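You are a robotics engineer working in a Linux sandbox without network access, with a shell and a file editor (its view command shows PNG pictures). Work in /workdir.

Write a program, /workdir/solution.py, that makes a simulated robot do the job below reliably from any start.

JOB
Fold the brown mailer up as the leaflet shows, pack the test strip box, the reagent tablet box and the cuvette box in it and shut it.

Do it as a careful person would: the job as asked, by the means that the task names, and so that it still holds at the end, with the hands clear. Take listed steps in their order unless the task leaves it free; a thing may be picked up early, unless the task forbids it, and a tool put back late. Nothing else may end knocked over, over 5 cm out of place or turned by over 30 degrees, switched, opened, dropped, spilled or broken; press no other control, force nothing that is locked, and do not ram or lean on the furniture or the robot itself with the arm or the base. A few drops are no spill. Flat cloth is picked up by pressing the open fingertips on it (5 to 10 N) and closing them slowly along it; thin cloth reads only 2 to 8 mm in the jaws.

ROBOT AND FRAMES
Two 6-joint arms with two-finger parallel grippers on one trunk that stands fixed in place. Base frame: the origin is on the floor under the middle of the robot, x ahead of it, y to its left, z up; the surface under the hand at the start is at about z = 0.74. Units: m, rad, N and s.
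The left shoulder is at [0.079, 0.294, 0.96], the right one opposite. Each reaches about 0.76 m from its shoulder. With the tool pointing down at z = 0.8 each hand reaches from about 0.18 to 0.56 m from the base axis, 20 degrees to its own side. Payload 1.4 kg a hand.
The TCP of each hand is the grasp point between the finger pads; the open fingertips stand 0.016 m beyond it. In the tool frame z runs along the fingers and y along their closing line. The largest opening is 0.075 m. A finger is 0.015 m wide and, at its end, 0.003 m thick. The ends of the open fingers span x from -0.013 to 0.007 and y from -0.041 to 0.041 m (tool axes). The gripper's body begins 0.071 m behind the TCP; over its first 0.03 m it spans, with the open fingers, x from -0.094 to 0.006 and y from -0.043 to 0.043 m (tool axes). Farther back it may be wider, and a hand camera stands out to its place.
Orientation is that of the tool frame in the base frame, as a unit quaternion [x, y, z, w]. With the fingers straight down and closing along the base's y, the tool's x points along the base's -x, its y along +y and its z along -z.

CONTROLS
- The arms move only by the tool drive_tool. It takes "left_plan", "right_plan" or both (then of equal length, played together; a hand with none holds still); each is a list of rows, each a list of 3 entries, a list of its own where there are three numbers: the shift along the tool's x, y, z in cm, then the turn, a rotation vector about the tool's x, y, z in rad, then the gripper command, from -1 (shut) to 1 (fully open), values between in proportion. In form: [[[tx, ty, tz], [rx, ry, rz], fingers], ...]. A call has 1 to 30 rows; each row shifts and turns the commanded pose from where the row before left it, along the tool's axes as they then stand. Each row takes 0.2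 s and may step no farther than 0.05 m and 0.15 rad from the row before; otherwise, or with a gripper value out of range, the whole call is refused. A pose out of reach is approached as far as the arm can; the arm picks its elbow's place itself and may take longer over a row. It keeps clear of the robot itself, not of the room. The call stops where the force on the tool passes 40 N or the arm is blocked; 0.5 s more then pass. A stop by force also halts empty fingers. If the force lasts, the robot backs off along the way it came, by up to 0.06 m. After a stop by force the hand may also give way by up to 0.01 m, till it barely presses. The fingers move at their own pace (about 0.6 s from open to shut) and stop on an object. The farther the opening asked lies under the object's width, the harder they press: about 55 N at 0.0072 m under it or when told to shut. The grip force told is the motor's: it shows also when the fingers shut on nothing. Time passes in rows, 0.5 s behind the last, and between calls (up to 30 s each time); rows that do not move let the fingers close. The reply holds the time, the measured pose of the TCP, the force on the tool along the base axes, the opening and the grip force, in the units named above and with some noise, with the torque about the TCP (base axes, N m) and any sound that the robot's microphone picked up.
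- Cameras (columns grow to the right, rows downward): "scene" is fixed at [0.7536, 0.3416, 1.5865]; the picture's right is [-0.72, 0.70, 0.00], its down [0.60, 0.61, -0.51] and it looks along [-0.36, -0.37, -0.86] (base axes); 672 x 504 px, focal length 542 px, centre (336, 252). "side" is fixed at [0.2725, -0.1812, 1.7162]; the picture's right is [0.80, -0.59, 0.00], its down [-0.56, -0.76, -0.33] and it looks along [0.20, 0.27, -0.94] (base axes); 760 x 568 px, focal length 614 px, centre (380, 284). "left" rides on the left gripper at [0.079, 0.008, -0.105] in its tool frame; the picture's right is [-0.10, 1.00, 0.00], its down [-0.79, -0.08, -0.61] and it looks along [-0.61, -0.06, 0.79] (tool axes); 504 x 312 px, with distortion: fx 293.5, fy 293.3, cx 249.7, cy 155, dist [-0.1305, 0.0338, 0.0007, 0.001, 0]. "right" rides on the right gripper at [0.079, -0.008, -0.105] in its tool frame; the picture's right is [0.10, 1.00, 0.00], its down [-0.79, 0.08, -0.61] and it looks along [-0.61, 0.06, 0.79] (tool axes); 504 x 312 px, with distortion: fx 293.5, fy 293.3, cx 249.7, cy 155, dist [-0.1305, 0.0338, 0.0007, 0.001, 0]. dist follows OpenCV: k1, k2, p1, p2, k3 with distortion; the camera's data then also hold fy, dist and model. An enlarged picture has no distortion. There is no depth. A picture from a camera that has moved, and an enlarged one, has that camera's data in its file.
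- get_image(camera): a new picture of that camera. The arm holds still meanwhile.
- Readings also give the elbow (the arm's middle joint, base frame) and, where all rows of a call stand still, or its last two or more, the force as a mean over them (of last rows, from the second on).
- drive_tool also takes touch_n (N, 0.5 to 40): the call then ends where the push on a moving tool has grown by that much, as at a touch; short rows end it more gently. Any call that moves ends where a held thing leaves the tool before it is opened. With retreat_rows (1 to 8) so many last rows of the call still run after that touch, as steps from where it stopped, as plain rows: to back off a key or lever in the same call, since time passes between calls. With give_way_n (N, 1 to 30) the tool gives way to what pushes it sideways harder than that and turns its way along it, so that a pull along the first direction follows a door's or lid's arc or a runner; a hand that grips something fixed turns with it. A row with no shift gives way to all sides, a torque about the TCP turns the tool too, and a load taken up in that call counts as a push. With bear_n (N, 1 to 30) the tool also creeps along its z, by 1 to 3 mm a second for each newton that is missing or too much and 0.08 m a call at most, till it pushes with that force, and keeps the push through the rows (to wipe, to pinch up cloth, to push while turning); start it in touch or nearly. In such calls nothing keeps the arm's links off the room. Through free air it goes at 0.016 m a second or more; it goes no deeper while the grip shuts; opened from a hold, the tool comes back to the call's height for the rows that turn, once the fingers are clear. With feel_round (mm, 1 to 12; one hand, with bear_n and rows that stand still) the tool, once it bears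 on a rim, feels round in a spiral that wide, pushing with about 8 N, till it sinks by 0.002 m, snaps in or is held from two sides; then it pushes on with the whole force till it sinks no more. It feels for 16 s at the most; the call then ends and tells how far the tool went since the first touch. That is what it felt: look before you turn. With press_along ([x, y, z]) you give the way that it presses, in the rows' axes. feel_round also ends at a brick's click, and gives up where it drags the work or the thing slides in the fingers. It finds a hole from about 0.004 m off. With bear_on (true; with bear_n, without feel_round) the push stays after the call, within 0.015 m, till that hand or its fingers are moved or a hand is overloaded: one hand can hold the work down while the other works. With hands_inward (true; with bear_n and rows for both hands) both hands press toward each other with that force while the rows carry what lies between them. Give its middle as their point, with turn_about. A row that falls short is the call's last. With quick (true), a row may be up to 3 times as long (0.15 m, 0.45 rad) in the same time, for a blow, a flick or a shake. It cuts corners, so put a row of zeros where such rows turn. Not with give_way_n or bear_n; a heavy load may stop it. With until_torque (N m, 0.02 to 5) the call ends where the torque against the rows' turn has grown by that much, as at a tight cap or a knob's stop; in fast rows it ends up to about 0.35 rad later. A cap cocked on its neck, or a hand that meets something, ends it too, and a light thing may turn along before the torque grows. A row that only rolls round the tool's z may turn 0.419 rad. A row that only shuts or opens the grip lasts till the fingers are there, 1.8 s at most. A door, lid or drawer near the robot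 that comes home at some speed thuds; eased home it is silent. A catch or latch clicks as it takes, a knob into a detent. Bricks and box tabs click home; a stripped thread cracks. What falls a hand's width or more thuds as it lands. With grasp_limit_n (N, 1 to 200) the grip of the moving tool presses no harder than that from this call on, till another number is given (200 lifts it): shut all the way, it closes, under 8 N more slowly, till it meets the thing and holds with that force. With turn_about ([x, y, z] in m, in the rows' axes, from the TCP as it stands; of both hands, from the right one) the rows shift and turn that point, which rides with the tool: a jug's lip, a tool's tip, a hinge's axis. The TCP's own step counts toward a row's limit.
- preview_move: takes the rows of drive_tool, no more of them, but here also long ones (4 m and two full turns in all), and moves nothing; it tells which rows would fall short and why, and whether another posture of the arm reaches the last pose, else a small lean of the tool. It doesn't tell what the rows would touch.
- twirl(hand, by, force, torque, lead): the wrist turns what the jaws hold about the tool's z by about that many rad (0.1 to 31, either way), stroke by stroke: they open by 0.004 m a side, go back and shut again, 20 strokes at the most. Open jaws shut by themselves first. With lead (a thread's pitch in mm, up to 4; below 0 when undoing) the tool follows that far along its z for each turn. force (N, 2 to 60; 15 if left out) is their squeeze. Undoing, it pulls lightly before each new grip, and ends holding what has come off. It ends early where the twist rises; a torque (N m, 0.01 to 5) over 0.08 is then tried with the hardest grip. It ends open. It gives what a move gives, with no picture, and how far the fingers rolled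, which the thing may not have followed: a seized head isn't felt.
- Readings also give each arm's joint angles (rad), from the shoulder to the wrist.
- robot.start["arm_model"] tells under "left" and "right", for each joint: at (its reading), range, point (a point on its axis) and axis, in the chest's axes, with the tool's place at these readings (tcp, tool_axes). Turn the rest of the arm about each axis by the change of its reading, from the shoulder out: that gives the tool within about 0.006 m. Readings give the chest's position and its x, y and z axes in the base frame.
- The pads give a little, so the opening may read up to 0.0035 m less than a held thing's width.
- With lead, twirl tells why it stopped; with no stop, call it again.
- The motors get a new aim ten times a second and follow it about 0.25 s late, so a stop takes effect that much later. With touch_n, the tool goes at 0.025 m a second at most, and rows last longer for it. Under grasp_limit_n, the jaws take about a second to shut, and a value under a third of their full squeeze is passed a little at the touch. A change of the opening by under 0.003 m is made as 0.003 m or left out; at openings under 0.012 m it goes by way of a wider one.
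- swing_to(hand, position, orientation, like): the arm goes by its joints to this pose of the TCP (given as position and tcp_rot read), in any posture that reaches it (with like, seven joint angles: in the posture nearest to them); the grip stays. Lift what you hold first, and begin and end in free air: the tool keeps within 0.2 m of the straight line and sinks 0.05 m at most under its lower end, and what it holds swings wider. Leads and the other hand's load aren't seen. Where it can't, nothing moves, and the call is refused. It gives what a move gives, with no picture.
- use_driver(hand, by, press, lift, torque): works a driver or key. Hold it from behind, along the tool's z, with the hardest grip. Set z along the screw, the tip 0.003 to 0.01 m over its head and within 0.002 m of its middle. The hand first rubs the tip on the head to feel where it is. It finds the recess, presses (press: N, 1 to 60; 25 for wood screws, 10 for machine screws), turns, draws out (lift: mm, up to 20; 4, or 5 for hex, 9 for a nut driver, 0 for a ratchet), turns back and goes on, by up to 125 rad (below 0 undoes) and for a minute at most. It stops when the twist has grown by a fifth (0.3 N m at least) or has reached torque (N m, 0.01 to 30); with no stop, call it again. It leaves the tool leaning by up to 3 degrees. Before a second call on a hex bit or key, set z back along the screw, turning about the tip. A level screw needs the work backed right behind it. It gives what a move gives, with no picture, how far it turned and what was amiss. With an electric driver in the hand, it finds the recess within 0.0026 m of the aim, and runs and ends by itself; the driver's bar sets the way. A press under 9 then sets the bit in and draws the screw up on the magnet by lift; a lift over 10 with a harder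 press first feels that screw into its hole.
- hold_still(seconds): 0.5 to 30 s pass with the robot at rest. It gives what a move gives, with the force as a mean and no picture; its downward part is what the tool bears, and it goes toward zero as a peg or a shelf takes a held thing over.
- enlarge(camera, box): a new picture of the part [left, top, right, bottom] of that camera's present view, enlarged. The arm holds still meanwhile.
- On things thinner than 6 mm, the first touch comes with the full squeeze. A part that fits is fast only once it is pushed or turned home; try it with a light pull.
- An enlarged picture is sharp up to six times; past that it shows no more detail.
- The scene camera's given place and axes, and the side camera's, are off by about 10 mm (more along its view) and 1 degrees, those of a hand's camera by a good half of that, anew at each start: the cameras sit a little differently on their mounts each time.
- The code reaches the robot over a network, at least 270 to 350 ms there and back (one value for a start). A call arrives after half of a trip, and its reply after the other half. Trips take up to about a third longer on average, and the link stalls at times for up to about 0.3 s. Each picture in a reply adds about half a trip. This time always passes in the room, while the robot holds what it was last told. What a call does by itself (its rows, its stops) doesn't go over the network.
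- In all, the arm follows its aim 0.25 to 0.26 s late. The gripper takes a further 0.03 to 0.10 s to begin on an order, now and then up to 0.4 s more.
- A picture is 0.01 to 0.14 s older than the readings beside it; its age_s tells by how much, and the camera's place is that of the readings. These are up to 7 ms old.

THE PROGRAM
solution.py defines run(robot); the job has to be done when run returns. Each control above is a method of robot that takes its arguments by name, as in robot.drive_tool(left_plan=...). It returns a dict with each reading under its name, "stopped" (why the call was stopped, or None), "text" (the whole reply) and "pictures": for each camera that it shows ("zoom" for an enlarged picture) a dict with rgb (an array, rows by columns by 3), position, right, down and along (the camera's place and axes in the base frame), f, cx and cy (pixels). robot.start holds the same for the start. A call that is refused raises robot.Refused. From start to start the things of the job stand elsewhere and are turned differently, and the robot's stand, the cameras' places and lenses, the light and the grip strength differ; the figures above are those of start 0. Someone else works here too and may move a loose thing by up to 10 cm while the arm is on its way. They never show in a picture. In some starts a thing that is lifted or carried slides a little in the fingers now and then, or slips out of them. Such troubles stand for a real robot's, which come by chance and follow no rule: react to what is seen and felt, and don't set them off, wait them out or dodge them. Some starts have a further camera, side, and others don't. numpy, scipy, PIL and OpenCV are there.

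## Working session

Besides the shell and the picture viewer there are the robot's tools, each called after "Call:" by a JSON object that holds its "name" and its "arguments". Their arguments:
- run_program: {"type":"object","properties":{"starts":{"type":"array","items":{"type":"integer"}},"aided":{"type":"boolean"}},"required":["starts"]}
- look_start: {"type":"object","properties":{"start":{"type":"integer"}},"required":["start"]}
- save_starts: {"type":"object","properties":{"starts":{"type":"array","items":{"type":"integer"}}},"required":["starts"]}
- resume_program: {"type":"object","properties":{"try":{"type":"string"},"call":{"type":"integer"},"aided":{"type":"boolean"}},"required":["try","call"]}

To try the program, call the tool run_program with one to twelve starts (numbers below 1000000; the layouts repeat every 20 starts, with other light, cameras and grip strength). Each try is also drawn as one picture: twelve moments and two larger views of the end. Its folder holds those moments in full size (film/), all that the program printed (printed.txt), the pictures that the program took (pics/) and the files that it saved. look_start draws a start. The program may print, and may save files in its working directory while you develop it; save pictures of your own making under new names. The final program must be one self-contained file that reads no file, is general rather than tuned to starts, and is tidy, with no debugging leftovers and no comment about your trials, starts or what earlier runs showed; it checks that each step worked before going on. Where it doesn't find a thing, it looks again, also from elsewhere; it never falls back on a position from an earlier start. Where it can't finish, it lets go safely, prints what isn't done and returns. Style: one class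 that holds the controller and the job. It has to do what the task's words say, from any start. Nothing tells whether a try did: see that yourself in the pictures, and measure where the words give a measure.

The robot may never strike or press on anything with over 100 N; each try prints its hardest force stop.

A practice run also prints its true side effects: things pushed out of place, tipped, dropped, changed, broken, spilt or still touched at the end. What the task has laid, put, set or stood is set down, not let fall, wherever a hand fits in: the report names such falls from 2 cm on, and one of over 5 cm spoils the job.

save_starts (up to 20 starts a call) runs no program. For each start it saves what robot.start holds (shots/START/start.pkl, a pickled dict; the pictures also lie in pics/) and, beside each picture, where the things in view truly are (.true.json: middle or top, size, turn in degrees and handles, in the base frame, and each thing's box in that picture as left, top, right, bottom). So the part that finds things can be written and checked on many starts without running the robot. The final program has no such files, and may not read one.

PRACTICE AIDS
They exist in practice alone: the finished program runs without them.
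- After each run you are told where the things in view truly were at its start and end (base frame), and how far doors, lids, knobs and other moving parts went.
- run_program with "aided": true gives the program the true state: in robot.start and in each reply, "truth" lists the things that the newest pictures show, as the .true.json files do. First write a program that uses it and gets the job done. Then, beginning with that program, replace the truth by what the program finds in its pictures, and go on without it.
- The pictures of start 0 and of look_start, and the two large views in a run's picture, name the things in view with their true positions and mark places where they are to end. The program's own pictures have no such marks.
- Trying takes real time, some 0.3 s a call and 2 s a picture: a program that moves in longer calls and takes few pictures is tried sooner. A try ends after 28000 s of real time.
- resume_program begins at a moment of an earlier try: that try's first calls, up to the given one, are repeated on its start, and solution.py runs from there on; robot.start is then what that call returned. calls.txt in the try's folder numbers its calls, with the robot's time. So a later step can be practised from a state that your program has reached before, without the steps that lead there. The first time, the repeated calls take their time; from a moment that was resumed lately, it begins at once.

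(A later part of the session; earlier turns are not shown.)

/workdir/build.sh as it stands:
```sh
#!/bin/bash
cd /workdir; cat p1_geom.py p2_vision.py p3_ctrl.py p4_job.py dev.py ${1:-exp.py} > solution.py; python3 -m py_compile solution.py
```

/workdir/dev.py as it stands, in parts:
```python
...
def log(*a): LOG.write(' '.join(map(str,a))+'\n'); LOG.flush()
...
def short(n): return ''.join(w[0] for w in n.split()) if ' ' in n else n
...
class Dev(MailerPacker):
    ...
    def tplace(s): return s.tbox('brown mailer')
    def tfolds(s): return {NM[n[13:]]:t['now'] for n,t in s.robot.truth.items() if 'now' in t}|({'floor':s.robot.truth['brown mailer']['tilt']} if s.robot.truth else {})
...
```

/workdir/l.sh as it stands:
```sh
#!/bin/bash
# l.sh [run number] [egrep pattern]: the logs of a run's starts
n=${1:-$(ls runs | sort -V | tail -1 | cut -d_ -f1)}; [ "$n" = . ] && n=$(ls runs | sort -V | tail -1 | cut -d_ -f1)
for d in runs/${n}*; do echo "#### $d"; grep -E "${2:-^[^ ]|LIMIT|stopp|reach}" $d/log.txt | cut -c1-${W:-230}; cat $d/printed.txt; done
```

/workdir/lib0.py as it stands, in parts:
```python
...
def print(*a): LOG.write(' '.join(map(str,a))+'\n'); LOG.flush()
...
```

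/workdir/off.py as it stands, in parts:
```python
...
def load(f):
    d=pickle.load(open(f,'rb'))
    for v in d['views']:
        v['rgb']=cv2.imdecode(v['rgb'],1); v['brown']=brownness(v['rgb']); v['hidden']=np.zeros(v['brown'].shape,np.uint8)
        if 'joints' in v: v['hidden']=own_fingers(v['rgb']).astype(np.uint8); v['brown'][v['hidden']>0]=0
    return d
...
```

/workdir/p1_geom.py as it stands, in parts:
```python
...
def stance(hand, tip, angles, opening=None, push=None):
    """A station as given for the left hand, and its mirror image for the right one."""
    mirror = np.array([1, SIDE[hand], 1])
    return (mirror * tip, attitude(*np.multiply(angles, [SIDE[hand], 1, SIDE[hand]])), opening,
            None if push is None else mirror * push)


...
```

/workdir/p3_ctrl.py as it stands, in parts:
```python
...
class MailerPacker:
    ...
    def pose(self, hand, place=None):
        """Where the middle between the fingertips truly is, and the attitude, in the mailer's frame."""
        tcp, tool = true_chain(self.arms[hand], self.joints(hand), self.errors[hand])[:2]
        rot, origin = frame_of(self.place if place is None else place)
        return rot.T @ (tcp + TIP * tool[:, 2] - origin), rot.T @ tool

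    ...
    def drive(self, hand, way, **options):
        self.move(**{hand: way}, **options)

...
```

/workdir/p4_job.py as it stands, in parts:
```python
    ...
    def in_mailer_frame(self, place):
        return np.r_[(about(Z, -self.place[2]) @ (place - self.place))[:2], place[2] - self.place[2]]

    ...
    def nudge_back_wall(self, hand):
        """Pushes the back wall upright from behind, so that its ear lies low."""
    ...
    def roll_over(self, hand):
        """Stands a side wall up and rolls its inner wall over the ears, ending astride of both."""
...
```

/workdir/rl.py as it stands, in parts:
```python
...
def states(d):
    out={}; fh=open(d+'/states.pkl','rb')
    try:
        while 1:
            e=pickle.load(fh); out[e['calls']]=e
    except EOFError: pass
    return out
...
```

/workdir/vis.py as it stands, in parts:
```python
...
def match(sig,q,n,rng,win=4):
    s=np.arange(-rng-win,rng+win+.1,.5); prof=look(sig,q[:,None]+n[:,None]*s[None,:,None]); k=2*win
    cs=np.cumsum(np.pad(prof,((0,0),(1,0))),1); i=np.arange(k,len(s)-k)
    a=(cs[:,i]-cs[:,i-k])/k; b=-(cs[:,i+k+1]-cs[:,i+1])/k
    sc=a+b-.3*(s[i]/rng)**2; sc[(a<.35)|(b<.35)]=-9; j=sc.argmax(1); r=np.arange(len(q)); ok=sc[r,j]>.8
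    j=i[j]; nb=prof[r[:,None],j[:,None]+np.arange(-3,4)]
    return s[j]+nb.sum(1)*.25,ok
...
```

```bash
cd /workdir && for n in 099 100 102 103 104; do W=170 ./l.sh $n '.' | head -34; done
```

```text
#### runs/099_start134
P variant (4, 1, 0)
  #316 nudge_back_wall:1293 |l [92 79 40] e[ 0.3 -0.6  1.7] F[2 2 1] g0.0 > front=87 rfe=88 lfe=90 back=80 rbe=90 lbe=87 lw=9 lid=6
  #317 nudge_back_wall:1294 |l [55 80 40] e[-4.7 -0.4  0.3] F[6 3 0] g0.0 > back=92 U=-2
  #318 nudge_back_wall:1295 |l [ 81 168  60] e[ 0.7 -2.   0.1] F[-5 -3  2] g0.0 > back=88
  #319 roll_over:1320 |l [ -7 251  12] e[-1.5  1.   0.7] F[-2 -1  2] g0.0 |r [-52 -58  48] e[ 1.4 -0.4 -0.8] F[ 1  1 -2] g2.4 > ro=3 back=86 floor=7 U=0
  #320 roll_over:1324 |l [ -8 205   8] e[-2.2 -0.2 -0.6] F[1 2 0] g0.0 > 
  #321 roll_over:1325 |r [-54 -57  31] e[-0.4 -3.3 -2.1] F[-1 -2 16] g2.4 > front=91 ro=1 lt=5 li=4 lo=8 floor=0
  #322 roll_over:1326 |l [ -7 198  31] e[-1.1  0.1  1.3] F[-1  0  0] g0.0 > lt=8 li=8 lo=15
  #323 roll_over:1326 |l [ -6 184  58] e[-0.1  0.6  1.8] F[ 4  3 -4] g0.0 > lo=29
  #324 roll_over:1326 |l [ -7 168  72] e[-0.9 -0.2  2.3] F[ 3  2 -2] g30.0 > lo=50
  #325 roll_over:1326 |l [ -5 149  77] e[0.7 0.4 2.9] F[1 2 0] g57.8 > lt=7 li=6 lo=67 V=-2
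  #326 roll_over:1326 |l [ -8 119  81] e[-1.6 -2.   2.9] F[0 2 0] g60.7 > lo=84 lbe=88
P lo=84.3 lt=6.8 li=5.9 back=85.6 lbe=87.8 lfe=89.8 lw=10.2 lid=6.0 [ -7.6 118.7  81. ] 61 [0.4, 1.8, 0.5]
  #327 roll_over:1328 |l [-10  98  78] e[-3.8 -3.4  4.9] F[ 0  0 -2] g61.0 > lt=13 li=11 lo=90 lbe=90
P lo=90.4 lt=13.0 li=10.9 back=85.6 lbe=90.1 lfe=90.0 lw=10.2 lid=6.0 [-9.8 98.3 78. ] 61 [-0.5, -0.4, -1.5]
  #328 roll_over:1328 |l [-10  90  71] e[-3.8 -3.7  4.1] F[-3  3  4] g54.0 > lt=26 li=13
P lo=90.4 lt=25.5 li=13.2 back=85.6 lbe=90.6 lfe=90.1 lw=10.2 lid=6.0 [-9.8 90.1 71.2] 54 [-2.8, 2.6, 4.1]
  #333 roll_over:1328 |l [-10  89  63] e[-3.7 -4.6  1.8] F[0 0 2] g48.0 > lt=53 lbe=94
P lo=90.3 lt=53.3 li=12.1 back=85.6 lbe=93.5 lfe=90.0 lw=10.2 lid=6.0 [-9.7 89.1 63. ] 48 [-0.1, 0.0, 1.9]
  #338 roll_over:1328 |l [-10  90  53] e[-4.3 -3.  -0.8] F[1 0 5] g45.1 > lt=66 li=39 lo=89 lbe=91
P lo=88.6 lt=65.8 li=39.4 back=85.6 lbe=91.4 lfe=89.9 lw=10.2 lid=6.0 [-10.3  89.9  53.1] 45 [0.7, 0.3, 4.6]
  #343 roll_over:1328 |l [-11  86  42] e[-4.8  0.5 -1.8] F[ 1 -1  3] g48.2 > lt=67 li=61 lbe=90
P lo=87.9 lt=67.1 li=61.2 back=85.6 lbe=90.0 lfe=89.9 lw=10.2 lid=6.0 [-10.8  86.5  42.1] 48 [0.6, -1.3, 2.6]
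  #348 roll_over:1328 |l [-11  87  26] e[-4.7  7.6 -1.7] F[ 1 -2  2] g48.2 > lt=62 li=84 back=77
P lo=88.3 lt=62.3 li=84.3 back=77.4 lbe=89.0 lfe=89.9 lw=10.2 lid=6.0 [-10.7  86.6  26.3] 48 [1.1, -1.9, 2.4]
  #353 roll_over:1328 |l [-10  87  19] e[-4.3  7.7 -1.3] F[ 0 -1  2] g45.4 > lt=60 li=92
P lo=88.6 lt=60.5 li=91.7 back=77.7 lbe=89.1 lfe=89.9 lw=10.2 lid=6.0 [-10.3  86.7  18.7] 45 [0.5, -1.2, 1.7]
#### runs/100_start134
P variant (4, 1, -14)
  #316 nudge_back_wall:1293 |l [92 80 40] e[ 0.2 -0.4  1.9] F[1 1 2] g0.0 > front=87 rfe=88 lfe=90 back=80 rbe=90 lbe=87 lw=9 lid=6
  #317 nudge_back_wall:1294 |l [56 80 39] e[-4.1 -0.  -0.6] F[6 3 0] g0.0 > back=92 U=-2
  #318 nudge_back_wall:1295 |l [ 81 167  60] e[ 0.5 -2.9  0.4] F[-4 -2  1] g0.0 > back=88
  #319 roll_over:1320 |l [ -7 250  13] e[-1.3  0.5  1.6] F[-3 -2  2] g0.0 |r [-52 -58  48] e[ 1.3 -0.3 -0.8] F[ 0  1 -2] g2.4 > ro=3 back=86 floor=7 U=0
  #320 roll_over:1324 |l [ -8 205   9] e[-2.1 -0.4 -0.2] F[1 1 0] g0.0 > 
  #321 roll_over:1325 |r [-54 -57  31] e[-0.6 -3.3 -2.2] F[-1 -1 17] g2.4 > front=91 ro=1 lt=5 li=4 lo=8 floor=0
  #322 roll_over:1326 |l [-16 199  31] e[4.3 0.7 1.4] F[ 3  3 -1] g0.0 > front=92 lt=10 li=10 lo=12 floor=2 U=-2
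  #323 roll_over:1326 |l [-19 184  58] e[1.3 0.5 2.3] F[ 2  3 -2] g0.0 > lt=9 li=8 lo=29 TH=2
  #324 roll_over:1326 |l [-20 169  71] e[-0.   0.2  1.9] F[ 1  4 -2] g30.0 > lo=49
  #325 roll_over:1326 |l [-20 148  77] e[-0.5 -0.5  3.1] F[ 2  2 -2] g57.8 > front=91 lt=7 li=6 lo=68 floor=0
  #326 roll_over:1326 |l [-22 119  81] e[-1.8 -1.9  3. ] F[1 2 0] g61.0 > lo=85 lbe=88
P lo=84.6 lt=6.9 li=6.0 back=85.1 lbe=88.5 lfe=89.8 lw=9.4 lid=6.0 [-21.8 118.9  81.1] 61 [0.6, 1.8, -0.1]
  #327 roll_over:1328 |l [-24  98  77] e[-3.7 -4.   4.2] F[-3  2  3] g60.7 > lt=14 li=12 lo=90 lbe=90
P lo=90.4 lt=13.8 li=11.6 back=85.1 lbe=90.1 lfe=90.0 lw=9.4 lid=6.0 [-23.7  97.8  77.3] 61 [-2.8, 2.1, 3.3]
  #328 roll_over:1328 |l [-24  91  72] e[-3.6 -3.3  4.5] F[0 2 4] g54.0 > lt=26 li=13
P lo=90.4 lt=26.0 li=13.2 back=85.1 lbe=90.1 lfe=90.0 lw=9.4 lid=6.0 [-23.6  90.5  71.7] 54 [-0.2, 1.5, 4.5]
  #329 roll_over:1328 |l [-24  89  63] e[-3.8 -4.2  1.5] F[0 0 1] g48.2 > lt=55 li=12
P lo=90.4 lt=54.8 li=11.9 back=85.1 lbe=90.0 lfe=90.0 lw=9.4 lid=6.0 [-23.8  89.5  62.7] 48 [0.0, -0.3, 1.2]
  #330 roll_over:1328 |l [-24  92  52] e[-4.4 -1.1 -1.9] F[-2  1  4] g45.1 > lt=92 lo=87
P lo=87.0 lt=92.3 li=11.0 back=85.1 lbe=89.0 lfe=89.9 lw=9.4 lid=6.0 [-24.4  91.7  52. ] 45 [-1.7, 0.7, 3.5]
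  #331 roll_over:1328 |l [-25  87  42] e[-4.8  1.1 -1.9] F[-2  2  2] g48.2 > lt=94 li=31 lo=89 lbe=92
P lo=89.2 lt=93.7 li=31.0 back=85.1 lbe=92.2 lfe=89.9 lw=9.4 lid=6.0 [-24.8  87.   42. ] 48 [-1.7, 1.5, 2.3]
  #332 roll_over:1328 |l [-25  88  26] e[-4.8  8.9 -1.8] F[-1  0  3] g48.2 > lt=95 li=51 lbe=90
P lo=88.6 lt=95.0 li=50.6 back=85.1 lbe=89.7 lfe=89.4 lw=9.4 lid=6.0 [-24.8  87.9  26.2] 48 [-1.0, 0.4, 2.6]
  #333 roll_over:1328 |l [-24  87  19] e[-4.2  8.3 -1.2] F[ 0 -1  2] g45.4 > li=55
P lo=88.8 lt=95.6 li=55.2 back=85.1 lbe=89.7 lfe=89.4 lw=9.4 lid=6.0 [-24.2  87.3  18.8] 45 [0.1, -0.8, 2.3]
#### runs/102_start134
P variant (4, 1, (-14, 0))
  #316 nudge_back_wall:1293 |l [92 79 40] e[ 0.3 -0.6  1.7] F[2 2 1] g0.0 > front=87 rfe=88 lfe=90 back=80 rbe=90 lbe=87 lw=9 lid=6
  #317 nudge_back_wall:1294 |l [55 80 40] e[-4.7 -0.4  0.3] F[6 3 0] g0.0 > back=92 U=-2
  #318 nudge_back_wall:1295 |l [ 81 168  60] e[ 0.7 -2.   0.1] F[-5 -3  2] g0.0 > back=88
  #319 roll_over:1320 |l [ -7 251  12] e[-1.2  0.7  1. ] F[-2 -1  2] g0.0 |r [-52 -58  48] e[ 1.1 -0.6 -0.9] F[ 1  1 -1] g2.4 > ro=3 back=86 floor=7
  #320 roll_over:1324 |l [ -8 205   9] e[-2.1 -0.4 -0.1] F[ 2  2 -2] g0.0 > U=0
  #321 roll_over:1325 |r [-54 -57  31] e[-0.7 -3.5 -2.2] F[ 2  0 17] g2.4 > front=91 ro=1 lt=5 li=4 lo=8 floor=0
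  #322 roll_over:1326 |l [-16 199  31] e[3.9 1.2 0.9] F[ 3  2 -2] g0.0 > front=92 lt=10 li=10 lo=12 floor=2 U=-2
  #323 roll_over:1326 |l [-19 184  58] e[1.4 0.6 2. ] F[ 2  2 -2] g0.0 > lt=9 li=8 lo=28 TH=2
  #324 roll_over:1326 |l [-20 169  72] e[-0.   0.2  2.5] F[ 4  2 -2] g30.0 > lo=49
P lo=49.4 lt=7.8 li=6.8 back=85.2 lbe=86.6 lfe=89.8 lw=9.4 lid=6.0 [-20.  168.6  72.1] 30 [3.6, 2.5, -2.2]
  #325 roll_over:1326 |l [-21 147  77] e[-0.7 -0.9  3. ] F[ 2  2 -1] g57.8 > front=91 lt=7 li=6 lo=68 floor=0
P lo=68.3 lt=6.9 li=6.0 back=85.2 lbe=86.6 lfe=89.8 lw=9.4 lid=6.0 [-20.7 147.3  76.9] 58 [2.5, 2.3, -1.0]
  #326 roll_over:1326 |l [-22 119  82] e[-1.6 -2.3  3.4] F[-1  2  3] g61.0 > lo=84 lbe=88
P lo=84.5 lt=6.8 li=5.9 back=85.2 lbe=88.5 lfe=89.8 lw=9.4 lid=6.0 [-21.6 118.5  81.6] 61 [-0.7, 2.1, 2.8]
  #327 roll_over:1328 |l [-11  98  77] e[-5.  -4.1  4.3] F[-1  2  3] g61.0 > lt=14 li=12 lo=90 lbe=90
P lo=90.4 lt=13.9 li=11.7 back=85.2 lbe=90.1 lfe=90.1 lw=9.4 lid=6.0 [-11.   97.7  77.4] 61 [-1.2, 1.8, 2.8]
  #328 roll_over:1328 |l [-11  90  70] e[-4.6 -3.7  3.2] F[-2  2  1] g54.0 > lt=27 li=13
P lo=90.4 lt=27.3 li=13.1 back=85.2 lbe=90.1 lfe=90.0 lw=9.4 lid=6.0 [-10.6  90.2  70.3] 54 [-1.5, 2.4, 1.0]
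  #329 roll_over:1328 |l [-10  90  62] e[-4.1 -4.   1.2] F[-1  0  2] g48.2 > lt=56 li=12
P lo=90.3 lt=55.6 li=11.7 back=85.2 lbe=89.9 lfe=90.0 lw=9.4 lid=6.0 [-10.1  89.7  62.5] 48 [-1.0, -0.2, 2.5]
  #330 roll_over:1328 |l [-11  91  52] e[-5.  -1.9 -2.3] F[-1  2  4] g45.4 > lt=93 lo=87
P lo=87.0 lt=93.0 li=11.0 back=85.2 lbe=89.0 lfe=89.9 lw=9.4 lid=6.0 [-11.   91.   51.6] 45 [-1.2, 1.5, 3.5]
  #331 roll_over:1328 |l [-11  87  42] e[-5.4  1.2 -2. ] F[-3  1  4] g48.5 > lt=94 li=30 back=85
P lo=88.0 lt=94.5 li=30.4 back=84.7 lbe=89.2 lfe=89.9 lw=9.4 lid=6.0 [-11.4  87.1  41.9] 48 [-2.6, 1.0, 3.7]
  #332 roll_over:1328 |l [-11  87  26] e[-5.5  8.4 -2.3] F[0 0 1] g48.5 > li=51 lo=89
P lo=88.6 lt=95.2 li=50.7 back=85.0 lbe=89.7 lfe=89.4 lw=9.4 lid=6.0 [-11.5  87.4  25.7] 48 [0.1, -0.5, 1.2]
  #333 roll_over:1328 |l [-11  88  19] e[-4.7  8.5 -1.5] F[ 1 -1  2] g45.4 > lt=96 li=55
P lo=88.8 lt=95.8 li=55.3 back=85.3 lbe=89.7 lfe=89.4 lw=9.4 lid=6.0 [-10.7  87.5  18.5] 45 [0.7, -1.1, 2.3]
#### runs/103_start134
P variant (4, 1, (0, -14))
  #316 nudge_back_wall:1293 |l [91 80 39] e[-0.6 -0.4  1.1] F[2 2 1] g0.0 > front=87 rfe=88 lfe=90 back=80 rbe=90 lbe=87 lw=9 lid=6
  #317 nudge_back_wall:1294 |l [55 80 40] e[-4.9 -0.3  0. ] F[6 2 0] g0.0 > back=92 U=-2
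  #318 nudge_back_wall:1295 |l [ 81 168  60] e[ 1.  -2.4  0.2] F[-4 -3  1] g0.0 > back=88
  #319 roll_over:1320 |l [ -7 251  12] e[-1.1  0.6  1.1] F[0 1 0] g0.0 |r [-52 -58  48] e[ 1.  -0.2 -0.7] F[2 1 0] g2.4 > ro=3 back=86 floor=7 U=0
  #320 roll_over:1324 |l [ -8 205   8] e[-2.3 -0.  -0.7] F[ 2  2 -2] g0.0 > 
  #321 roll_over:1325 |r [-54 -58  31] e[-0.8 -3.8 -2.2] F[ 0 -1 17] g2.4 > front=91 ro=1 lt=5 li=4 lo=8 floor=0 V=-2
  #322 roll_over:1326 |l [ -7 198  31] e[-1.1 -0.1  1.2] F[ 2  2 -4] g0.0 > lt=9 li=8 lo=15
  #323 roll_over:1326 |l [ -7 183  59] e[-0.5  0.   2.6] F[ 3  2 -4] g0.0 > lo=29
  #324 roll_over:1326 |l [ -7 169  72] e[-1.   0.2  2.3] F[ 3  3 -2] g30.0 > lo=49
P lo=49.1 lt=7.7 li=6.7 back=85.4 lbe=86.6 lfe=89.8 lw=9.4 lid=5.9 [ -7.  168.6  71.9] 30 [2.8, 3.1, -2.3]
  #325 roll_over:1326 |l [ -7 147  77] e[-0.5 -0.9  3.3] F[1 2 2] g57.8 > lt=7 li=6 lo=67
P lo=67.4 lt=7.1 li=6.2 back=85.4 lbe=86.6 lfe=89.8 lw=10.2 lid=5.9 [ -6.5 147.3  77.3] 58 [0.6, 1.7, 1.6]
  #326 roll_over:1326 |l [ -8 119  81] e[-1.6 -2.   2.5] F[0 1 2] g61.0 > lo=84
P lo=83.8 lt=6.9 li=6.1 back=85.4 lbe=87.6 lfe=89.8 lw=10.2 lid=5.9 [ -7.6 118.7  80.7] 61 [0.5, 1.3, 2.3]
  #327 roll_over:1328 |l [-24  99  78] e[-4.3 -3.   4.7] F[0 2 3] g61.0 > lt=12 li=10 lo=90 lbe=90
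P lo=90.4 lt=12.3 li=10.3 back=85.4 lbe=90.1 lfe=90.0 lw=10.2 lid=5.9 [-24.3  98.7  77.8] 61 [0.1, 2.1, 2.6]
  #328 roll_over:1328 |l [-24  90  71] e[-4.2 -3.4  3.5] F[-1  2 -1] g54.0 > lt=26 li=13
P lo=90.4 lt=25.5 li=13.3 back=85.4 lbe=90.6 lfe=90.1 lw=10.2 lid=5.9 [-24.2  90.5  70.6] 54 [-0.9, 2.2, -0.6]
  #329 roll_over:1328 |l [-24  89  63] e[-3.9 -4.9  1.4] F[ 3 -1  2] g48.2 > lt=54 lbe=94
P lo=90.3 lt=53.7 li=12.5 back=85.4 lbe=93.6 lfe=90.0 lw=10.2 lid=5.9 [-23.9  88.7  62.6] 48 [2.6, -0.8, 1.7]
  #330 roll_over:1328 |l [-25  91  53] e[-4.6 -2.4 -1. ] F[-1  0  4] g45.4 > lt=68 li=38 lo=88 lbe=91
P lo=88.0 lt=67.9 li=37.8 back=85.4 lbe=90.9 lfe=89.9 lw=10.2 lid=5.9 [-24.6  90.5  52.9] 45 [-0.6, 0.4, 4.5]
  #331 roll_over:1328 |l [-24  87  42] e[-4.4  1.2 -1.9] F[-1  2  4] g48.5 > lt=66 li=63
P lo=88.3 lt=66.5 li=63.0 back=85.4 lbe=90.7 lfe=89.9 lw=10.2 lid=5.9 [-24.4  87.1  42. ] 48 [-1.2, 2.0, 3.7]
  #332 roll_over:1328 |l [-24  87  27] e[-4.5  8.  -1.5] F[-1  1  3] g48.2 > lt=61 li=86 lbe=89
P lo=88.4 lt=61.3 li=86.1 back=85.4 lbe=89.0 lfe=89.9 lw=10.2 lid=5.9 [-24.5  87.   26.5] 48 [-0.7, 1.2, 3.0]
  #333 roll_over:1328 |l [-22  85  20] e[-2.   6.2 -0.2] F[0 0 4] g45.4 > lt=59 li=92 back=77
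P lo=88.6 lt=58.9 li=91.5 back=77.3 lbe=89.1 lfe=89.9 lw=10.2 lid=5.9 [-22.   85.2  19.8] 45 [0.1, -0.5, 4.1]
#### runs/104_start134
P variant (0, 1, (-11, -11))
  #316 nudge_back_wall:1293 |l [92 79 40] e[ 0.3 -0.6  1.7] F[2 2 1] g0.0 > front=87 rfe=88 lfe=90 back=80 rbe=90 lbe=87 lw=9 lid=6
  #317 nudge_back_wall:1294 |l [56 80 40] e[-4.1 -0.2  0.2] F[5 2 0] g0.0 > back=92 U=-2
  #318 nudge_back_wall:1295 |l [ 81 168  61] e[ 0.6 -2.2  0.8] F[-4 -3  1] g0.0 > back=88
  #319 roll_over:1320 |l [ -7 250  12] e[-1.2  0.   1.3] F[-3 -1  2] g0.0 |r [-51 -58  48] e[ 1.6 -0.2 -0.5] F[ 0  1 -2] g2.4 > ro=3 back=86 floor=7 U=0
  #320 roll_over:1324 |l [ -8 205   9] e[-2.4  0.3  0.1] F[ 2  2 -2] g0.0 > 
  #321 roll_over:1325 |r [-54 -57  32] e[-0.1 -3.2 -1.9] F[-1 -2 17] g2.4 > front=91 ro=1 lt=5 li=4 lo=8 floor=0
  #322 roll_over:1326 |l [-14 199  31] e[3.4 1.3 1. ] F[2 2 1] g0.0 > front=92 lt=10 li=10 lo=12
  #323 roll_over:1326 |l [-15 184  58] e[1.6 0.5 1.9] F[ 2  3 -3] g0.0 > lt=9 li=8 lo=29 floor=2 U=-2
  #324 roll_over:1326 |l [-18 168  72] e[-0.6  0.1  2.3] F[ 1  0 -2] g30.0 > lo=50
P lo=49.6 lt=7.8 li=6.8 back=85.1 lbe=86.6 lfe=89.8 lw=9.4 lid=6.0 [-17.6 168.4  71.9] 30 [1.4, 0.4, -1.6]
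  #325 roll_over:1326 |l [-18 148  77] e[-0.8 -0.6  3.2] F[ 3  1 -3] g57.8 > lt=7 li=6 lo=68 floor=0
P lo=68.5 lt=6.6 li=5.8 back=85.1 lbe=86.6 lfe=89.8 lw=9.4 lid=6.0 [-17.8 147.6  77.2] 58 [3.3, 1.4, -2.6]
  #326 roll_over:1326 |l [-18 119  81] e[-1.4 -2.1  2.9] F[0 1 0] g61.0 > lo=85 lbe=89
P lo=84.8 lt=6.6 li=5.7 back=85.1 lbe=88.6 lfe=89.8 lw=9.4 lid=6.0 [-18.4 118.7  81. ] 61 [-0.1, 1.3, -0.4]
  #327 roll_over:1328 |l [-21  98  78] e[-3.9 -3.3  4.4] F[2 2 1] g60.7 > lt=13 li=11 lo=90 lbe=90
P lo=90.4 lt=13.4 li=11.2 back=85.1 lbe=90.1 lfe=90.0 lw=9.4 lid=6.0 [-20.9  98.5  77.6] 61 [1.5, 1.9, 1.2]
  #328 roll_over:1328 |l [-21  88  71] e[-3.6 -3.1  3.4] F[-2  2  3] g54.0 > lt=30 li=13
P lo=90.4 lt=29.7 li=13.2 back=85.1 lbe=90.1 lfe=90.0 lw=9.4 lid=6.0 [-20.6  87.8  70.6] 54 [-2.1, 2.5, 3.4]
  #329 roll_over:1328 |l [-20  86  63] e[-2.8 -2.6  0.9] F[0 0 1] g46.1 > lt=58
P lo=90.1 lt=58.1 li=12.2 back=85.1 lbe=89.6 lfe=89.9 lw=9.4 lid=6.0 [-19.8  86.2  62.7] 46 [0.4, -0.4, 0.6]
  #330 roll_over:1328 |l [-20  90  53] e[-3.4  0.8 -1.1] F[ 2 -1  4] g42.2 > lt=89 lo=85 lbe=92
P lo=85.1 lt=89.2 li=14.2 back=85.1 lbe=91.6 lfe=89.9 lw=9.4 lid=6.0 [-20.4  89.8  53.4] 42 [2.5, -1.3, 4.1]
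  #331 roll_over:1328 |l [-20  89  43] e[-3.4  4.9 -1.4] F[-1  0  4] g46.3 > lt=92 li=35 lo=88 lbe=89
P lo=87.8 lt=92.3 li=35.3 back=85.1 lbe=89.2 lfe=89.8 lw=9.4 lid=6.0 [-20.4  88.8  42.6] 46 [-0.9, -0.1, 3.5]
  #332 roll_over:1328 |l [-21  88  26] e[-4.4  9.1 -2.1] F[-2  2  3] g46.3 > lt=97 li=50
P lo=88.7 lt=96.7 li=50.3 back=85.5 lbe=89.8 lfe=89.4 lw=9.4 lid=6.0 [-21.4  88.1  25.9] 46 [-2.1, 1.7, 3.2]
  #333 roll_over:1328 |l [-21  88  18] e[-3.8  8.9 -1.9] F[ 0 -1  3] g46.3 > li=54
P lo=88.8 lt=97.3 li=54.5 back=85.7 lbe=89.8 lfe=89.4 lw=9.4 lid=6.0 [-20.8  87.9  18.1] 46 [0.3, -0.9, 2.8]
```

```bash
cd /workdir && for n in 090 091 092 093 094 095 096 097 098 101; do W=120 ./l.sh $n '^P|^X' | head -12; done; grep -h "nudge_back_wall" -A3 runs/085*/log.txt | grep -E "nudge_back_wall.*(lw|lid)=" | sed 's/.*> //' 
```

```text
#### runs/090_start134
X let_go Interrupted('stopped in row 2 (left hand): the force on the tool passed its limit at 43 N (the readings are fro
X let_go Interrupted('stopped in row 2 (left hand): the force on the tool passed its limit at 41 N (the readings are fro
X let_go Interrupted('stopped in row 2 (left hand): the force on the tool passed its limit at 40 N (the readings are fro
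X FAILED roll the left wall Trouble('stopped in row 2 (left hand): the force on the tool passed its limit at 40 N (the r
#### runs/091_start134
X let_go Interrupted('stopped in row 4 (left hand): the force on the tool passed its limit at 54 N (the readings are fro
X let_go Interrupted('stopped in row 2 (left hand): the force on the tool passed its limit at 40 N (the readings are fro
X let_go Interrupted('stopped in row 2 (left hand): the force on the tool passed its limit at 45 N (the readings are fro
X FAILED roll the left wall Trouble('stopped in row 2 (left hand): the force on the tool passed its limit at 45 N (the r
#### runs/092_start134
P variant 0 92
P lo=90.4 lt=12.5 li=10.5 back=80.3 lbe=90.1 lfe=90.0 [-9.7 98.9 77.8] 61.0
P lo=90.4 lt=27.1 li=13.3 back=80.3 lbe=90.1 lfe=90.0 [-9.2 88.9 71. ] 54.0
P lo=90.4 lt=55.3 li=12.5 back=80.3 lbe=90.0 lfe=89.9 [-9.2 85.6 63.5] 46.1
P lo=89.9 lt=63.1 li=38.4 back=80.3 lbe=89.5 lfe=89.9 [-8.9 87.8 54.4] 42.5
P lo=89.8 lt=65.7 li=69.4 back=80.3 lbe=89.5 lfe=89.9 [-10.   90.2  41.8] 46.300000000000004
P lo=88.3 lt=77.1 li=73.4 back=81.4 lbe=89.1 lfe=89.9 [-11.3  88.9  25.2] 46.300000000000004
P lo=88.5 lt=76.6 li=77.5 back=81.4 lbe=89.1 lfe=89.9 [-10.5  88.8  18.6] 46.300000000000004
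#### runs/093_start134
P start back=80.4 lid=6.0 front=87.3 floor=0.0 lbe=86.6 rbe=89.7 [-39.9 191.3 110.7] [-0.8  0.  -0.3]
P push back=92.5 lid=6.0 front=88.1 floor=1.0 lbe=86.6 rbe=89.7 [55.9 79.8 40.2] [-1.8  0.   0.7]
P off back=87.7 lid=6.0 front=87.5 floor=0.0 lbe=86.6 rbe=89.7 [ 80.6 167.8  60.8] [-1.8  0.   0.7]
P +3 back=87.7 lid=6.0 front=87.5 floor=0.0 lbe=86.6 rbe=89.7 [ 81.  168.   60.7] [-1.8  0.   0.7]
P +5 back=87.7 lid=6.0 front=87.5 floor=0.0 lbe=86.6 rbe=89.6 [ 80.9 168.   60.6] [-1.8  0.   0.7]
P +10 back=87.7 lid=6.0 front=87.5 floor=0.0 lbe=86.6 rbe=89.6 [ 80.9 168.   60.4] [-1.8  0.   0.7]
P push back=92.5 lid=5.9 front=88.6 floor=1.0 lbe=86.6 rbe=89.6 [55.1 79.3 40.8] [-1.8  0.   0.7]
P held back=92.5 lid=5.9 front=88.7 floor=1.0 lbe=86.6 rbe=89.6 [54.7 79.2 40.6] [-2.8  0.   0.7]
P off back=87.7 lid=5.9 front=87.7 floor=0.0 lbe=86.6 rbe=89.6 [ 79.2 169.6  60.2] [-2.8  0.   0.7]
P +3 back=87.7 lid=5.9 front=87.7 floor=0.0 lbe=86.6 rbe=89.6 [ 79.6 169.6  60.4] [-2.8  0.   0.7]
P +5 back=87.7 lid=5.9 front=87.7 floor=0.0 lbe=86.6 rbe=89.6 [ 79.7 169.6  60.3] [-2.8  0.   0.7]
#### runs/094_start134
P variant (0, 1)
P lo=84.1 lt=7.0 li=6.1 back=85.5 lbe=88.3 lfe=89.8 lw=12.4 lid=6.0 [ -7.7 119.   81.2] 61 [2.9, 1.7, -1.2]
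P lo=90.4 lt=13.2 li=11.0 back=85.5 lbe=90.1 lfe=90.0 lw=12.4 lid=6.0 [-9.9 98.2 77.7] 61 [-1.1, 2.5, 2.9]
P lo=90.4 lt=28.9 li=13.3 back=85.5 lbe=90.1 lfe=90.0 lw=12.4 lid=6.0 [-10.   87.9  70.9] 54 [-1.8, 2.1, 2.9]
P lo=89.9 lt=57.1 li=13.0 back=85.5 lbe=89.5 lfe=90.0 lw=12.4 lid=6.0 [-9.3 85.9 62.8] 46 [0.1, -0.5, 0.8]
P lo=86.1 lt=85.6 li=16.4 back=85.5 lbe=93.9 lfe=89.9 lw=12.4 lid=6.0 [-9.6 89.3 53.7] 42 [-2.3, 1.1, 5.7]
P lo=87.8 lt=89.9 li=39.5 back=84.0 lbe=89.1 lfe=89.9 lw=12.4 lid=6.0 [-9.7 88.2 41.5] 46 [-1.9, 0.6, 2.7]
P lo=88.6 lt=92.1 li=55.7 back=84.1 lbe=89.6 lfe=89.4 lw=12.4 lid=6.0 [-10.8  88.1  25.7] 46 [-1.1, 0.3, 3.8]
P lo=88.7 lt=92.4 li=59.3 back=84.2 lbe=89.7 lfe=89.4 lw=12.4 lid=6.0 [-11.   87.7  18.9] 46 [0.9, -1.2, 2.5]
#### runs/095_start134
P variant (2, 1)
P lo=84.1 lt=6.9 li=6.0 back=85.5 lbe=87.7 lfe=89.8 lw=10.2 lid=6.0 [ -7.9 118.9  80.8] 61 [0.7, 0.9, -1.6]
P lo=90.4 lt=12.9 li=10.8 back=85.5 lbe=90.1 lfe=90.0 lw=10.2 lid=6.0 [-9.8 98.4 77.5] 61 [-0.1, 2.0, 0.4]
P lo=90.4 lt=26.7 li=13.1 back=85.5 lbe=90.7 lfe=90.1 lw=10.2 lid=6.0 [-10.2  88.8  72.4] 48 [-1.1, 2.3, 1.9]
P lo=90.3 lt=51.7 li=12.3 back=85.5 lbe=93.1 lfe=90.0 lw=10.2 lid=6.0 [-9.6 87.3 66.3] 36 [-1.2, 0.2, 3.9]
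P lo=86.3 lt=71.6 li=37.0 back=85.5 lbe=89.0 lfe=89.9 lw=10.2 lid=6.0 [-10.1  90.1  54.7] 32 [-0.3, 0.1, 6.7]
P lo=87.8 lt=65.2 li=71.4 back=85.5 lbe=88.8 lfe=89.9 lw=10.2 lid=6.0 [-10.2  89.5  44.4] 36 [1.3, -1.8, 4.4]
P lo=88.5 lt=60.3 li=89.5 back=77.2 lbe=89.0 lfe=89.9 lw=10.2 lid=6.0 [-10.8  88.1  25.8] 46 [-1.6, 1.0, 2.8]
P lo=88.7 lt=58.8 li=93.9 back=77.3 lbe=89.1 lfe=89.9 lw=10.2 lid=6.0 [-10.   86.7  18.7] 46 [-0.9, 0.6, 2.5]
#### runs/096_start134
P variant (2, 0)
P lo=83.5 lt=6.9 li=6.0 back=80.3 lbe=87.9 lfe=89.8 lw=9.4 lid=6.0 [ -8.4 119.6  80.9] 61 [0.4, 2.3, 3.1]
P lo=90.4 lt=12.1 li=10.1 back=80.3 lbe=90.1 lfe=90.0 lw=9.4 lid=6.0 [-9.8 99.5 77.4] 61 [-0.1, 3.1, 2.1]
P lo=90.4 lt=27.4 li=12.9 back=80.3 lbe=90.2 lfe=90.1 lw=9.4 lid=6.0 [-9.9 89.5 71.2] 48 [0.2, 1.4, 3.2]
P lo=90.3 lt=52.9 li=11.9 back=80.3 lbe=90.0 lfe=89.9 lw=9.4 lid=6.0 [-9.7 87.3 65.8] 36 [0.8, -0.6, 1.2]
P lo=89.9 lt=63.1 li=41.2 back=80.3 lbe=89.5 lfe=89.9 lw=9.4 lid=6.0 [-10.   87.8  55.9] 32 [-1.9, -0.9, 4.0]
P lo=89.7 lt=64.6 li=75.9 back=80.3 lbe=89.4 lfe=89.9 lw=9.4 lid=6.0 [-11.   90.   43.6] 36 [-2.6, 1.7, 3.8]
P lo=88.4 lt=75.7 li=77.1 back=81.3 lbe=89.1 lfe=89.9 lw=9.4 lid=6.0 [-11.7  90.3  25.5] 46 [1.1, -1.2, 2.8]
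P lo=88.5 lt=75.1 li=80.6 back=81.3 lbe=89.2 lfe=89.9 lw=9.4 lid=6.0 [-10.7  89.3  18.1] 46 [-1.3, 1.2, 2.2]
#### runs/097_start134
P variant (3, 1)
P lo=84.1 lt=6.9 li=6.1 back=85.7 lbe=88.2 lfe=89.8 lw=11.9 lid=6.0 [ -7.3 118.7  81.2] 61 [-2.6, 1.7, 3.0]
P lo=90.4 lt=12.8 li=10.7 back=85.7 lbe=90.1 lfe=90.0 lw=11.9 lid=6.0 [-9.9 98.2 78.1] 61 [0.0, 1.7, 1.1]
P lo=90.4 lt=28.4 li=13.4 back=85.7 lbe=90.1 lfe=90.0 lw=11.9 lid=6.0 [-10.   87.5  71.2] 54 [-2.0, 2.2, 4.8]
P lo=90.4 lt=55.8 li=13.4 back=85.7 lbe=90.0 lfe=90.0 lw=11.9 lid=6.0 [-9.8 82.3 63.1] 50 [0.3, 0.0, 0.7]
P lo=90.4 lt=75.0 li=21.2 back=85.7 lbe=89.9 lfe=89.9 lw=11.9 lid=6.0 [-10.2  81.6  54. ] 47 [-1.2, 1.9, 3.4]
P lo=90.3 lt=80.4 li=41.0 back=82.6 lbe=89.8 lfe=89.9 lw=11.9 lid=6.0 [-9.8 82.  42.8] 50 [-2.5, 1.3, 3.5]
P lo=90.1 lt=84.7 li=63.4 back=83.1 lbe=89.7 lfe=89.9 lw=11.9 lid=6.0 [-10.6  88.   25.6] 47 [-1.7, 0.9, 3.1]
P lo=89.9 lt=87.9 li=64.5 back=83.4 lbe=89.5 lfe=89.9 lw=11.9 lid=6.0 [-11.   87.3  18.2] 47 [0.6, -0.7, 3.3]
#### runs/098_start134
P variant (4, 1)
P lo=84.6 lt=6.5 li=5.4 back=85.4 lbe=88.0 lfe=89.8 lw=10.3 lid=6.0 [ -7.1 118.6  81. ] 61 [-0.6, -0.7, -2.5]
P lo=90.4 lt=12.7 li=10.7 back=85.4 lbe=90.1 lfe=90.0 lw=10.3 lid=6.0 [-9.9 98.1 78.1] 61 [-0.2, 1.7, 1.5]
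P lo=90.4 lt=25.3 li=13.1 back=85.4 lbe=90.2 lfe=90.1 lw=10.3 lid=6.0 [-10.3  90.4  71.5] 54 [-2.4, 1.4, 3.0]
P lo=90.3 lt=48.3 li=17.7 back=85.4 lbe=91.9 lfe=89.9 lw=10.3 lid=6.0 [-10.2  88.5  63. ] 48 [-2.0, 1.2, 4.6]
P lo=88.1 lt=69.6 li=33.9 back=85.4 lbe=89.9 lfe=89.9 lw=10.3 lid=6.0 [-10.4  89.8  53.6] 45 [-0.6, 1.3, 3.7]
P lo=87.5 lt=70.2 li=60.1 back=85.4 lbe=88.8 lfe=89.9 lw=10.3 lid=6.0 [-11.1  87.7  42.1] 48 [-1.9, 0.9, 2.7]
P lo=88.3 lt=66.3 li=81.3 back=78.6 lbe=89.0 lfe=89.9 lw=10.3 lid=6.0 [-11.1  87.3  25.9] 48 [-2.0, 1.3, 2.3]
P lo=88.5 lt=64.8 li=87.9 back=78.7 lbe=89.1 lfe=89.9 lw=10.3 lid=6.0 [-10.8  87.1  18.7] 45 [0.8, -1.2, 2.3]
#### runs/101_start134
P variant (5, 1, 0)
P lo=84.3 lt=6.8 li=5.9 back=85.6 lbe=87.8 lfe=89.8 lw=10.2 lid=6.0 [ -7.6 118.7  81. ] 61 [0.4, 1.8, 0.5]
P lo=90.4 lt=13.0 li=10.9 back=85.6 lbe=90.1 lfe=90.0 lw=10.2 lid=6.0 [-9.8 98.3 78. ] 61 [-0.5, -0.4, -1.5]
P lo=90.4 lt=32.9 li=13.4 back=85.6 lbe=91.3 lfe=90.1 lw=10.2 lid=6.0 [-9.9 84.8 69.5] 54 [-2.1, 1.9, 2.2]
P lo=89.5 lt=60.0 li=13.0 back=85.6 lbe=92.8 lfe=89.9 lw=10.2 lid=6.0 [-9.7 83.5 61.1] 50 [-1.8, 1.0, 3.1]
P lo=85.8 lt=73.0 li=31.7 back=85.6 lbe=88.2 lfe=89.9 lw=10.2 lid=6.0 [-9.7 87.9 52.7] 47 [-1.5, 0.5, 3.2]
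P lo=87.5 lt=66.3 li=65.0 back=85.6 lbe=88.8 lfe=89.9 lw=10.2 lid=6.0 [-9.6 88.4 41.9] 47 [-3.0, 0.5, 3.7]
P lo=88.4 lt=61.4 li=86.5 back=77.3 lbe=89.0 lfe=89.9 lw=10.2 lid=6.0 [-10.   87.5  26. ] 47 [-1.8, 0.7, 3.2]
P lo=88.6 lt=59.7 li=92.0 back=77.4 lbe=89.1 lfe=89.9 lw=10.2 lid=6.0 [-10.2  86.2  18.3] 47 [0.4, -0.5, 3.0]
front=90 back=90 lw=8 floor=2 U=-4 TH=1
back=91 lw=6 U=-2
back=87 lw=8
```

```bash
cd /workdir && cat > marg.py <<'E'
import pickle,glob,sys,numpy as np,re
for d in sorted(sum((glob.glob(f'runs/{n}_*') for n in sys.argv[1:]),[])):
    try: L=open(d+'/log.txt').read().split('\n')
    except: continue
    c=[int(re.match(r'\s*#(\d+)',l).group(1)) for l in L if re.match(r'\s*#\d+ roll_over',l)]
    if len(c)<4: continue
    fh=open(d+'/states.pkl','rb'); o=[]
    try:
        while 1:
            e=pickle.load(fh)
            if e['calls'] in (c[0]-3,c[0]-1,c[2]) and e['truth']:
                t={k[13:]:v.get('now') for k,v in e['truth'].items()}; o.append((t['back wall'],t['lid'],t['left lid wing'],t['right lid wing']))
    except EOFError: pass
    if o:
        b,l,w,r=o[-1]; s=lambda a:np.sin(np.radians(a))
        print(d,[x[0] for x in o],'lid',l,'lw',w,'rw',r,'clear',round(52.5+61*s(90-b)+55*s(90-b-l)-51*s(w)-48,1))
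E
python3 marg.py 08{0,1,2,3,5} 07{0,1,2,3,4,5,6,7,8,9}
```

```text
runs/070_start10 [84.1, 87.4, 84.6] lid 2.3 lw 9.5 rw 0.4 clear 4.8
runs/070_start19 [82.9, 87.4, 85.4] lid 3.7 lw 8.4 rw 0.6 clear 2.8
runs/070_start2 [83.2, 87.1, 84.5] lid 3.8 lw 8.3 rw 0.2 clear 4.6
runs/074_start33 [83.4, 87.6, 85.9] lid 3.2 lw 9.7 rw 0.2 clear 1.1
runs/074_start35 [79.6, 87.8, 85.1] lid 7.1 lw 8.6 rw 0.4 clear -0.0
runs/074_start39 [83.0, 86.6, 83.7] lid 3.6 lw 8.3 rw 0.1 clear 6.4
runs/074_start46 [82.4, 86.3, 84.4] lid 4.1 lw 9.9 rw 0.5 clear 3.1
runs/074_start47 [81.4, 86.1, 83.9] lid 5.2 lw 9.2 rw 0.4 clear 3.7
runs/074_start50 [84.0, 86.0, 83.7] lid 2.5 lw 9.3 rw 0.4 clear 6.6
runs/076_start28 [82.1, 88.0, 85.7] lid 4.3 lw 5.7 rw 0.2 clear 4.0
runs/076_start35 [83.8, 87.8, 85.3] lid 3.2 lw 6.9 rw 0.1 clear 4.8
runs/076_start60 [82.5, 86.6, 84.4] lid 4.2 lw 7.1 rw 0.2 clear 5.5
runs/076_start61 [80.4, 86.8, 84.7] lid 6.1 lw 9.5 rw 0.1 clear 0.9
runs/076_start63 [83.2, 86.7, 84.5] lid 2.9 lw 6.7 rw 0.1 clear 6.9
runs/076_start64 [83.7, 87.1, 85.0] lid 3.7 lw 5.8 rw 0.3 clear 5.9
runs/076_start65 [83.5, 87.9, 85.5] lid 3.2 lw 9.1 rw 0.2 clear 2.5
runs/079_start52 [82.8, 88.0, 85.9] lid 3.4 lw 9.1 rw 0.2 clear 1.5
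runs/079_start66 [83.0, 87.8, 85.5] lid 4.1 lw 6.6 rw 0.5 clear 3.8
runs/079_start67 [81.6, 87.5, 85.2] lid 4.1 lw 7.8 rw 0.2 clear 3.4
runs/079_start69 [81.7, 87.2, 84.9] lid 4.0 lw 6.0 rw -0.0 clear 5.6
runs/079_start73 [82.2, 87.8, 85.5] lid 3.4 lw 7.9 rw 0.3 clear 3.3
runs/079_start74 [82.1, 87.8, 85.8] lid 4.2 lw 7.6 rw 0.6 clear 2.2
runs/079_start76 [85.1, 87.1, 84.8] lid 1.8 lw 9.6 rw 0.2 clear 4.8
runs/079_start77 [82.3, 87.7, 85.4] lid 3.9 lw 8.5 rw 0.6 clear 2.5
runs/079_start78 [83.4, 87.6, 85.3] lid 4.1 lw 6.7 rw 0.1 clear 4.1
runs/079_start79 [82.8, 86.8, 84.6] lid 4.0 lw 6.4 rw 0.2 clear 5.9
runs/083_start100 [82.9, 87.1, 85.1] lid 4.2 lw 7.7 rw 0.3 clear 3.5
runs/083_start101 [82.3, 86.9, 84.6] lid 4.9 lw 9.2 rw 0.1 clear 2.6
runs/083_start102 [84.9, 87.4, 85.7] lid 2.3 lw 9.2 rw 0.0 clear 2.8
runs/083_start103 [79.7, 87.2, 84.8] lid 6.2 lw 8.1 rw 0.5 clear 1.9
runs/083_start104 [83.6, 87.1, 84.9] lid 3.5 lw 7.5 rw 0.3 clear 4.8
runs/083_start105 [83.5, 87.9, 85.6] lid 3.5 lw 7.3 rw 0.1 clear 3.6
runs/083_start108 [83.6, 87.2, 84.6] lid 2.9 lw 9.0 rw 0.1 clear 4.7
runs/083_start111 [84.6, 86.9, 84.5] lid 2.0 lw 9.4 rw 0.1 clear 5.4
runs/083_start115 [83.8, 87.5, 85.4] lid 2.4 lw 6.3 rw 0.4 clear 5.9
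runs/083_start119 [83.1, 87.8, 86.3] lid 3.7 lw 6.5 rw 0.3 clear 2.7
runs/083_start70 [83.4, 88.0, 85.6] lid 3.7 lw 7.9 rw 0.5 clear 2.8
runs/083_start76 [83.7, 87.3, 85.2] lid 3.5 lw 9.6 rw 0.2 clear 2.3
runs/085_start120 [82.9, 87.0, 84.7] lid 4.5 lw 7.6 rw 0.4 clear 4.2
runs/085_start122 [81.7, 88.3, 86.3] lid 5.1 lw 7.8 rw 0.1 clear 0.2
runs/085_start124 [83.7, 87.7, 85.3] lid 3.0 lw 7.9 rw 0.4 clear 4.1
runs/085_start128 [83.3, 87.7, 85.4] lid 2.6 lw 7.0 rw 0.4 clear 5.1
runs/085_start132 [83.1, 87.0, 83.5] lid 3.9 lw 9.9 rw 0.5 clear 5.1
runs/085_start133 [82.1, 87.1, 85.0] lid 3.6 lw 8.9 rw 0.2 clear 3.3
runs/085_start134 [80.4, 87.7, 85.6] lid 6.0 lw 9.4 rw 0.1 clear -0.7
runs/085_start135 [83.7, 87.5, 85.4] lid 3.0 lw 8.3 rw 0.3 clear 3.6
runs/085_start136 [83.3, 87.4, 85.0] lid 3.3 lw 9.8 rw 0.0 clear 2.8
runs/085_start137 [82.9, 87.3, 84.9] lid 3.5 lw 9.4 rw 0.2 clear 3.1
runs/085_start138 [82.8, 87.8, 85.9] lid 3.7 lw 6.8 rw 0.1 clear 3.2
runs/085_start139 [82.0, 87.1, 85.0] lid 4.8 lw 6.2 rw 0.2 clear 4.5
```

```bash
cd /workdir && cat > exp.py <<'E'
class B(Dev):
    def p(s,w):
        for c in ('scene','side'):
            try: s.robot.get_image(camera=c)
            except s.robot.Refused: pass
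        t=s.tfolds(); log('P',w,*[f'{short(k)}={t[k]:.1f}' for k in('front','back','left back ear','left wing','lid','floor','left top','left inner')],s.pose('left')[0],s.in_mailer_frame(s.tplace()),s.reading['left_wrist_force'])
def run(robot):
    d=B(robot,('085_start134',315)); d.clicks=0
    st=lambda u,v,z: stance('left',(u,v,z),(0,0,58),0)
    d.p('start')
    d.drive('left',[st(10,190,150),st(10,122,122)])
    for u in (60,75,90):
        d.drive('left',[st(u,122,122)]*2,step=20); d.p(f'push {u}')
        d.drive('left',[st(20,122,122)]*2,step=20); d.p('off')
    d.drive('left',st(20,200,150))
    d.nudge_back_wall('left'); d.p('nudged')
    d.nudge_back_wall=lambda h:None
    d.roll_over('left'); d.p('rolled')
E
./build.sh
```

```text
(no output)
```

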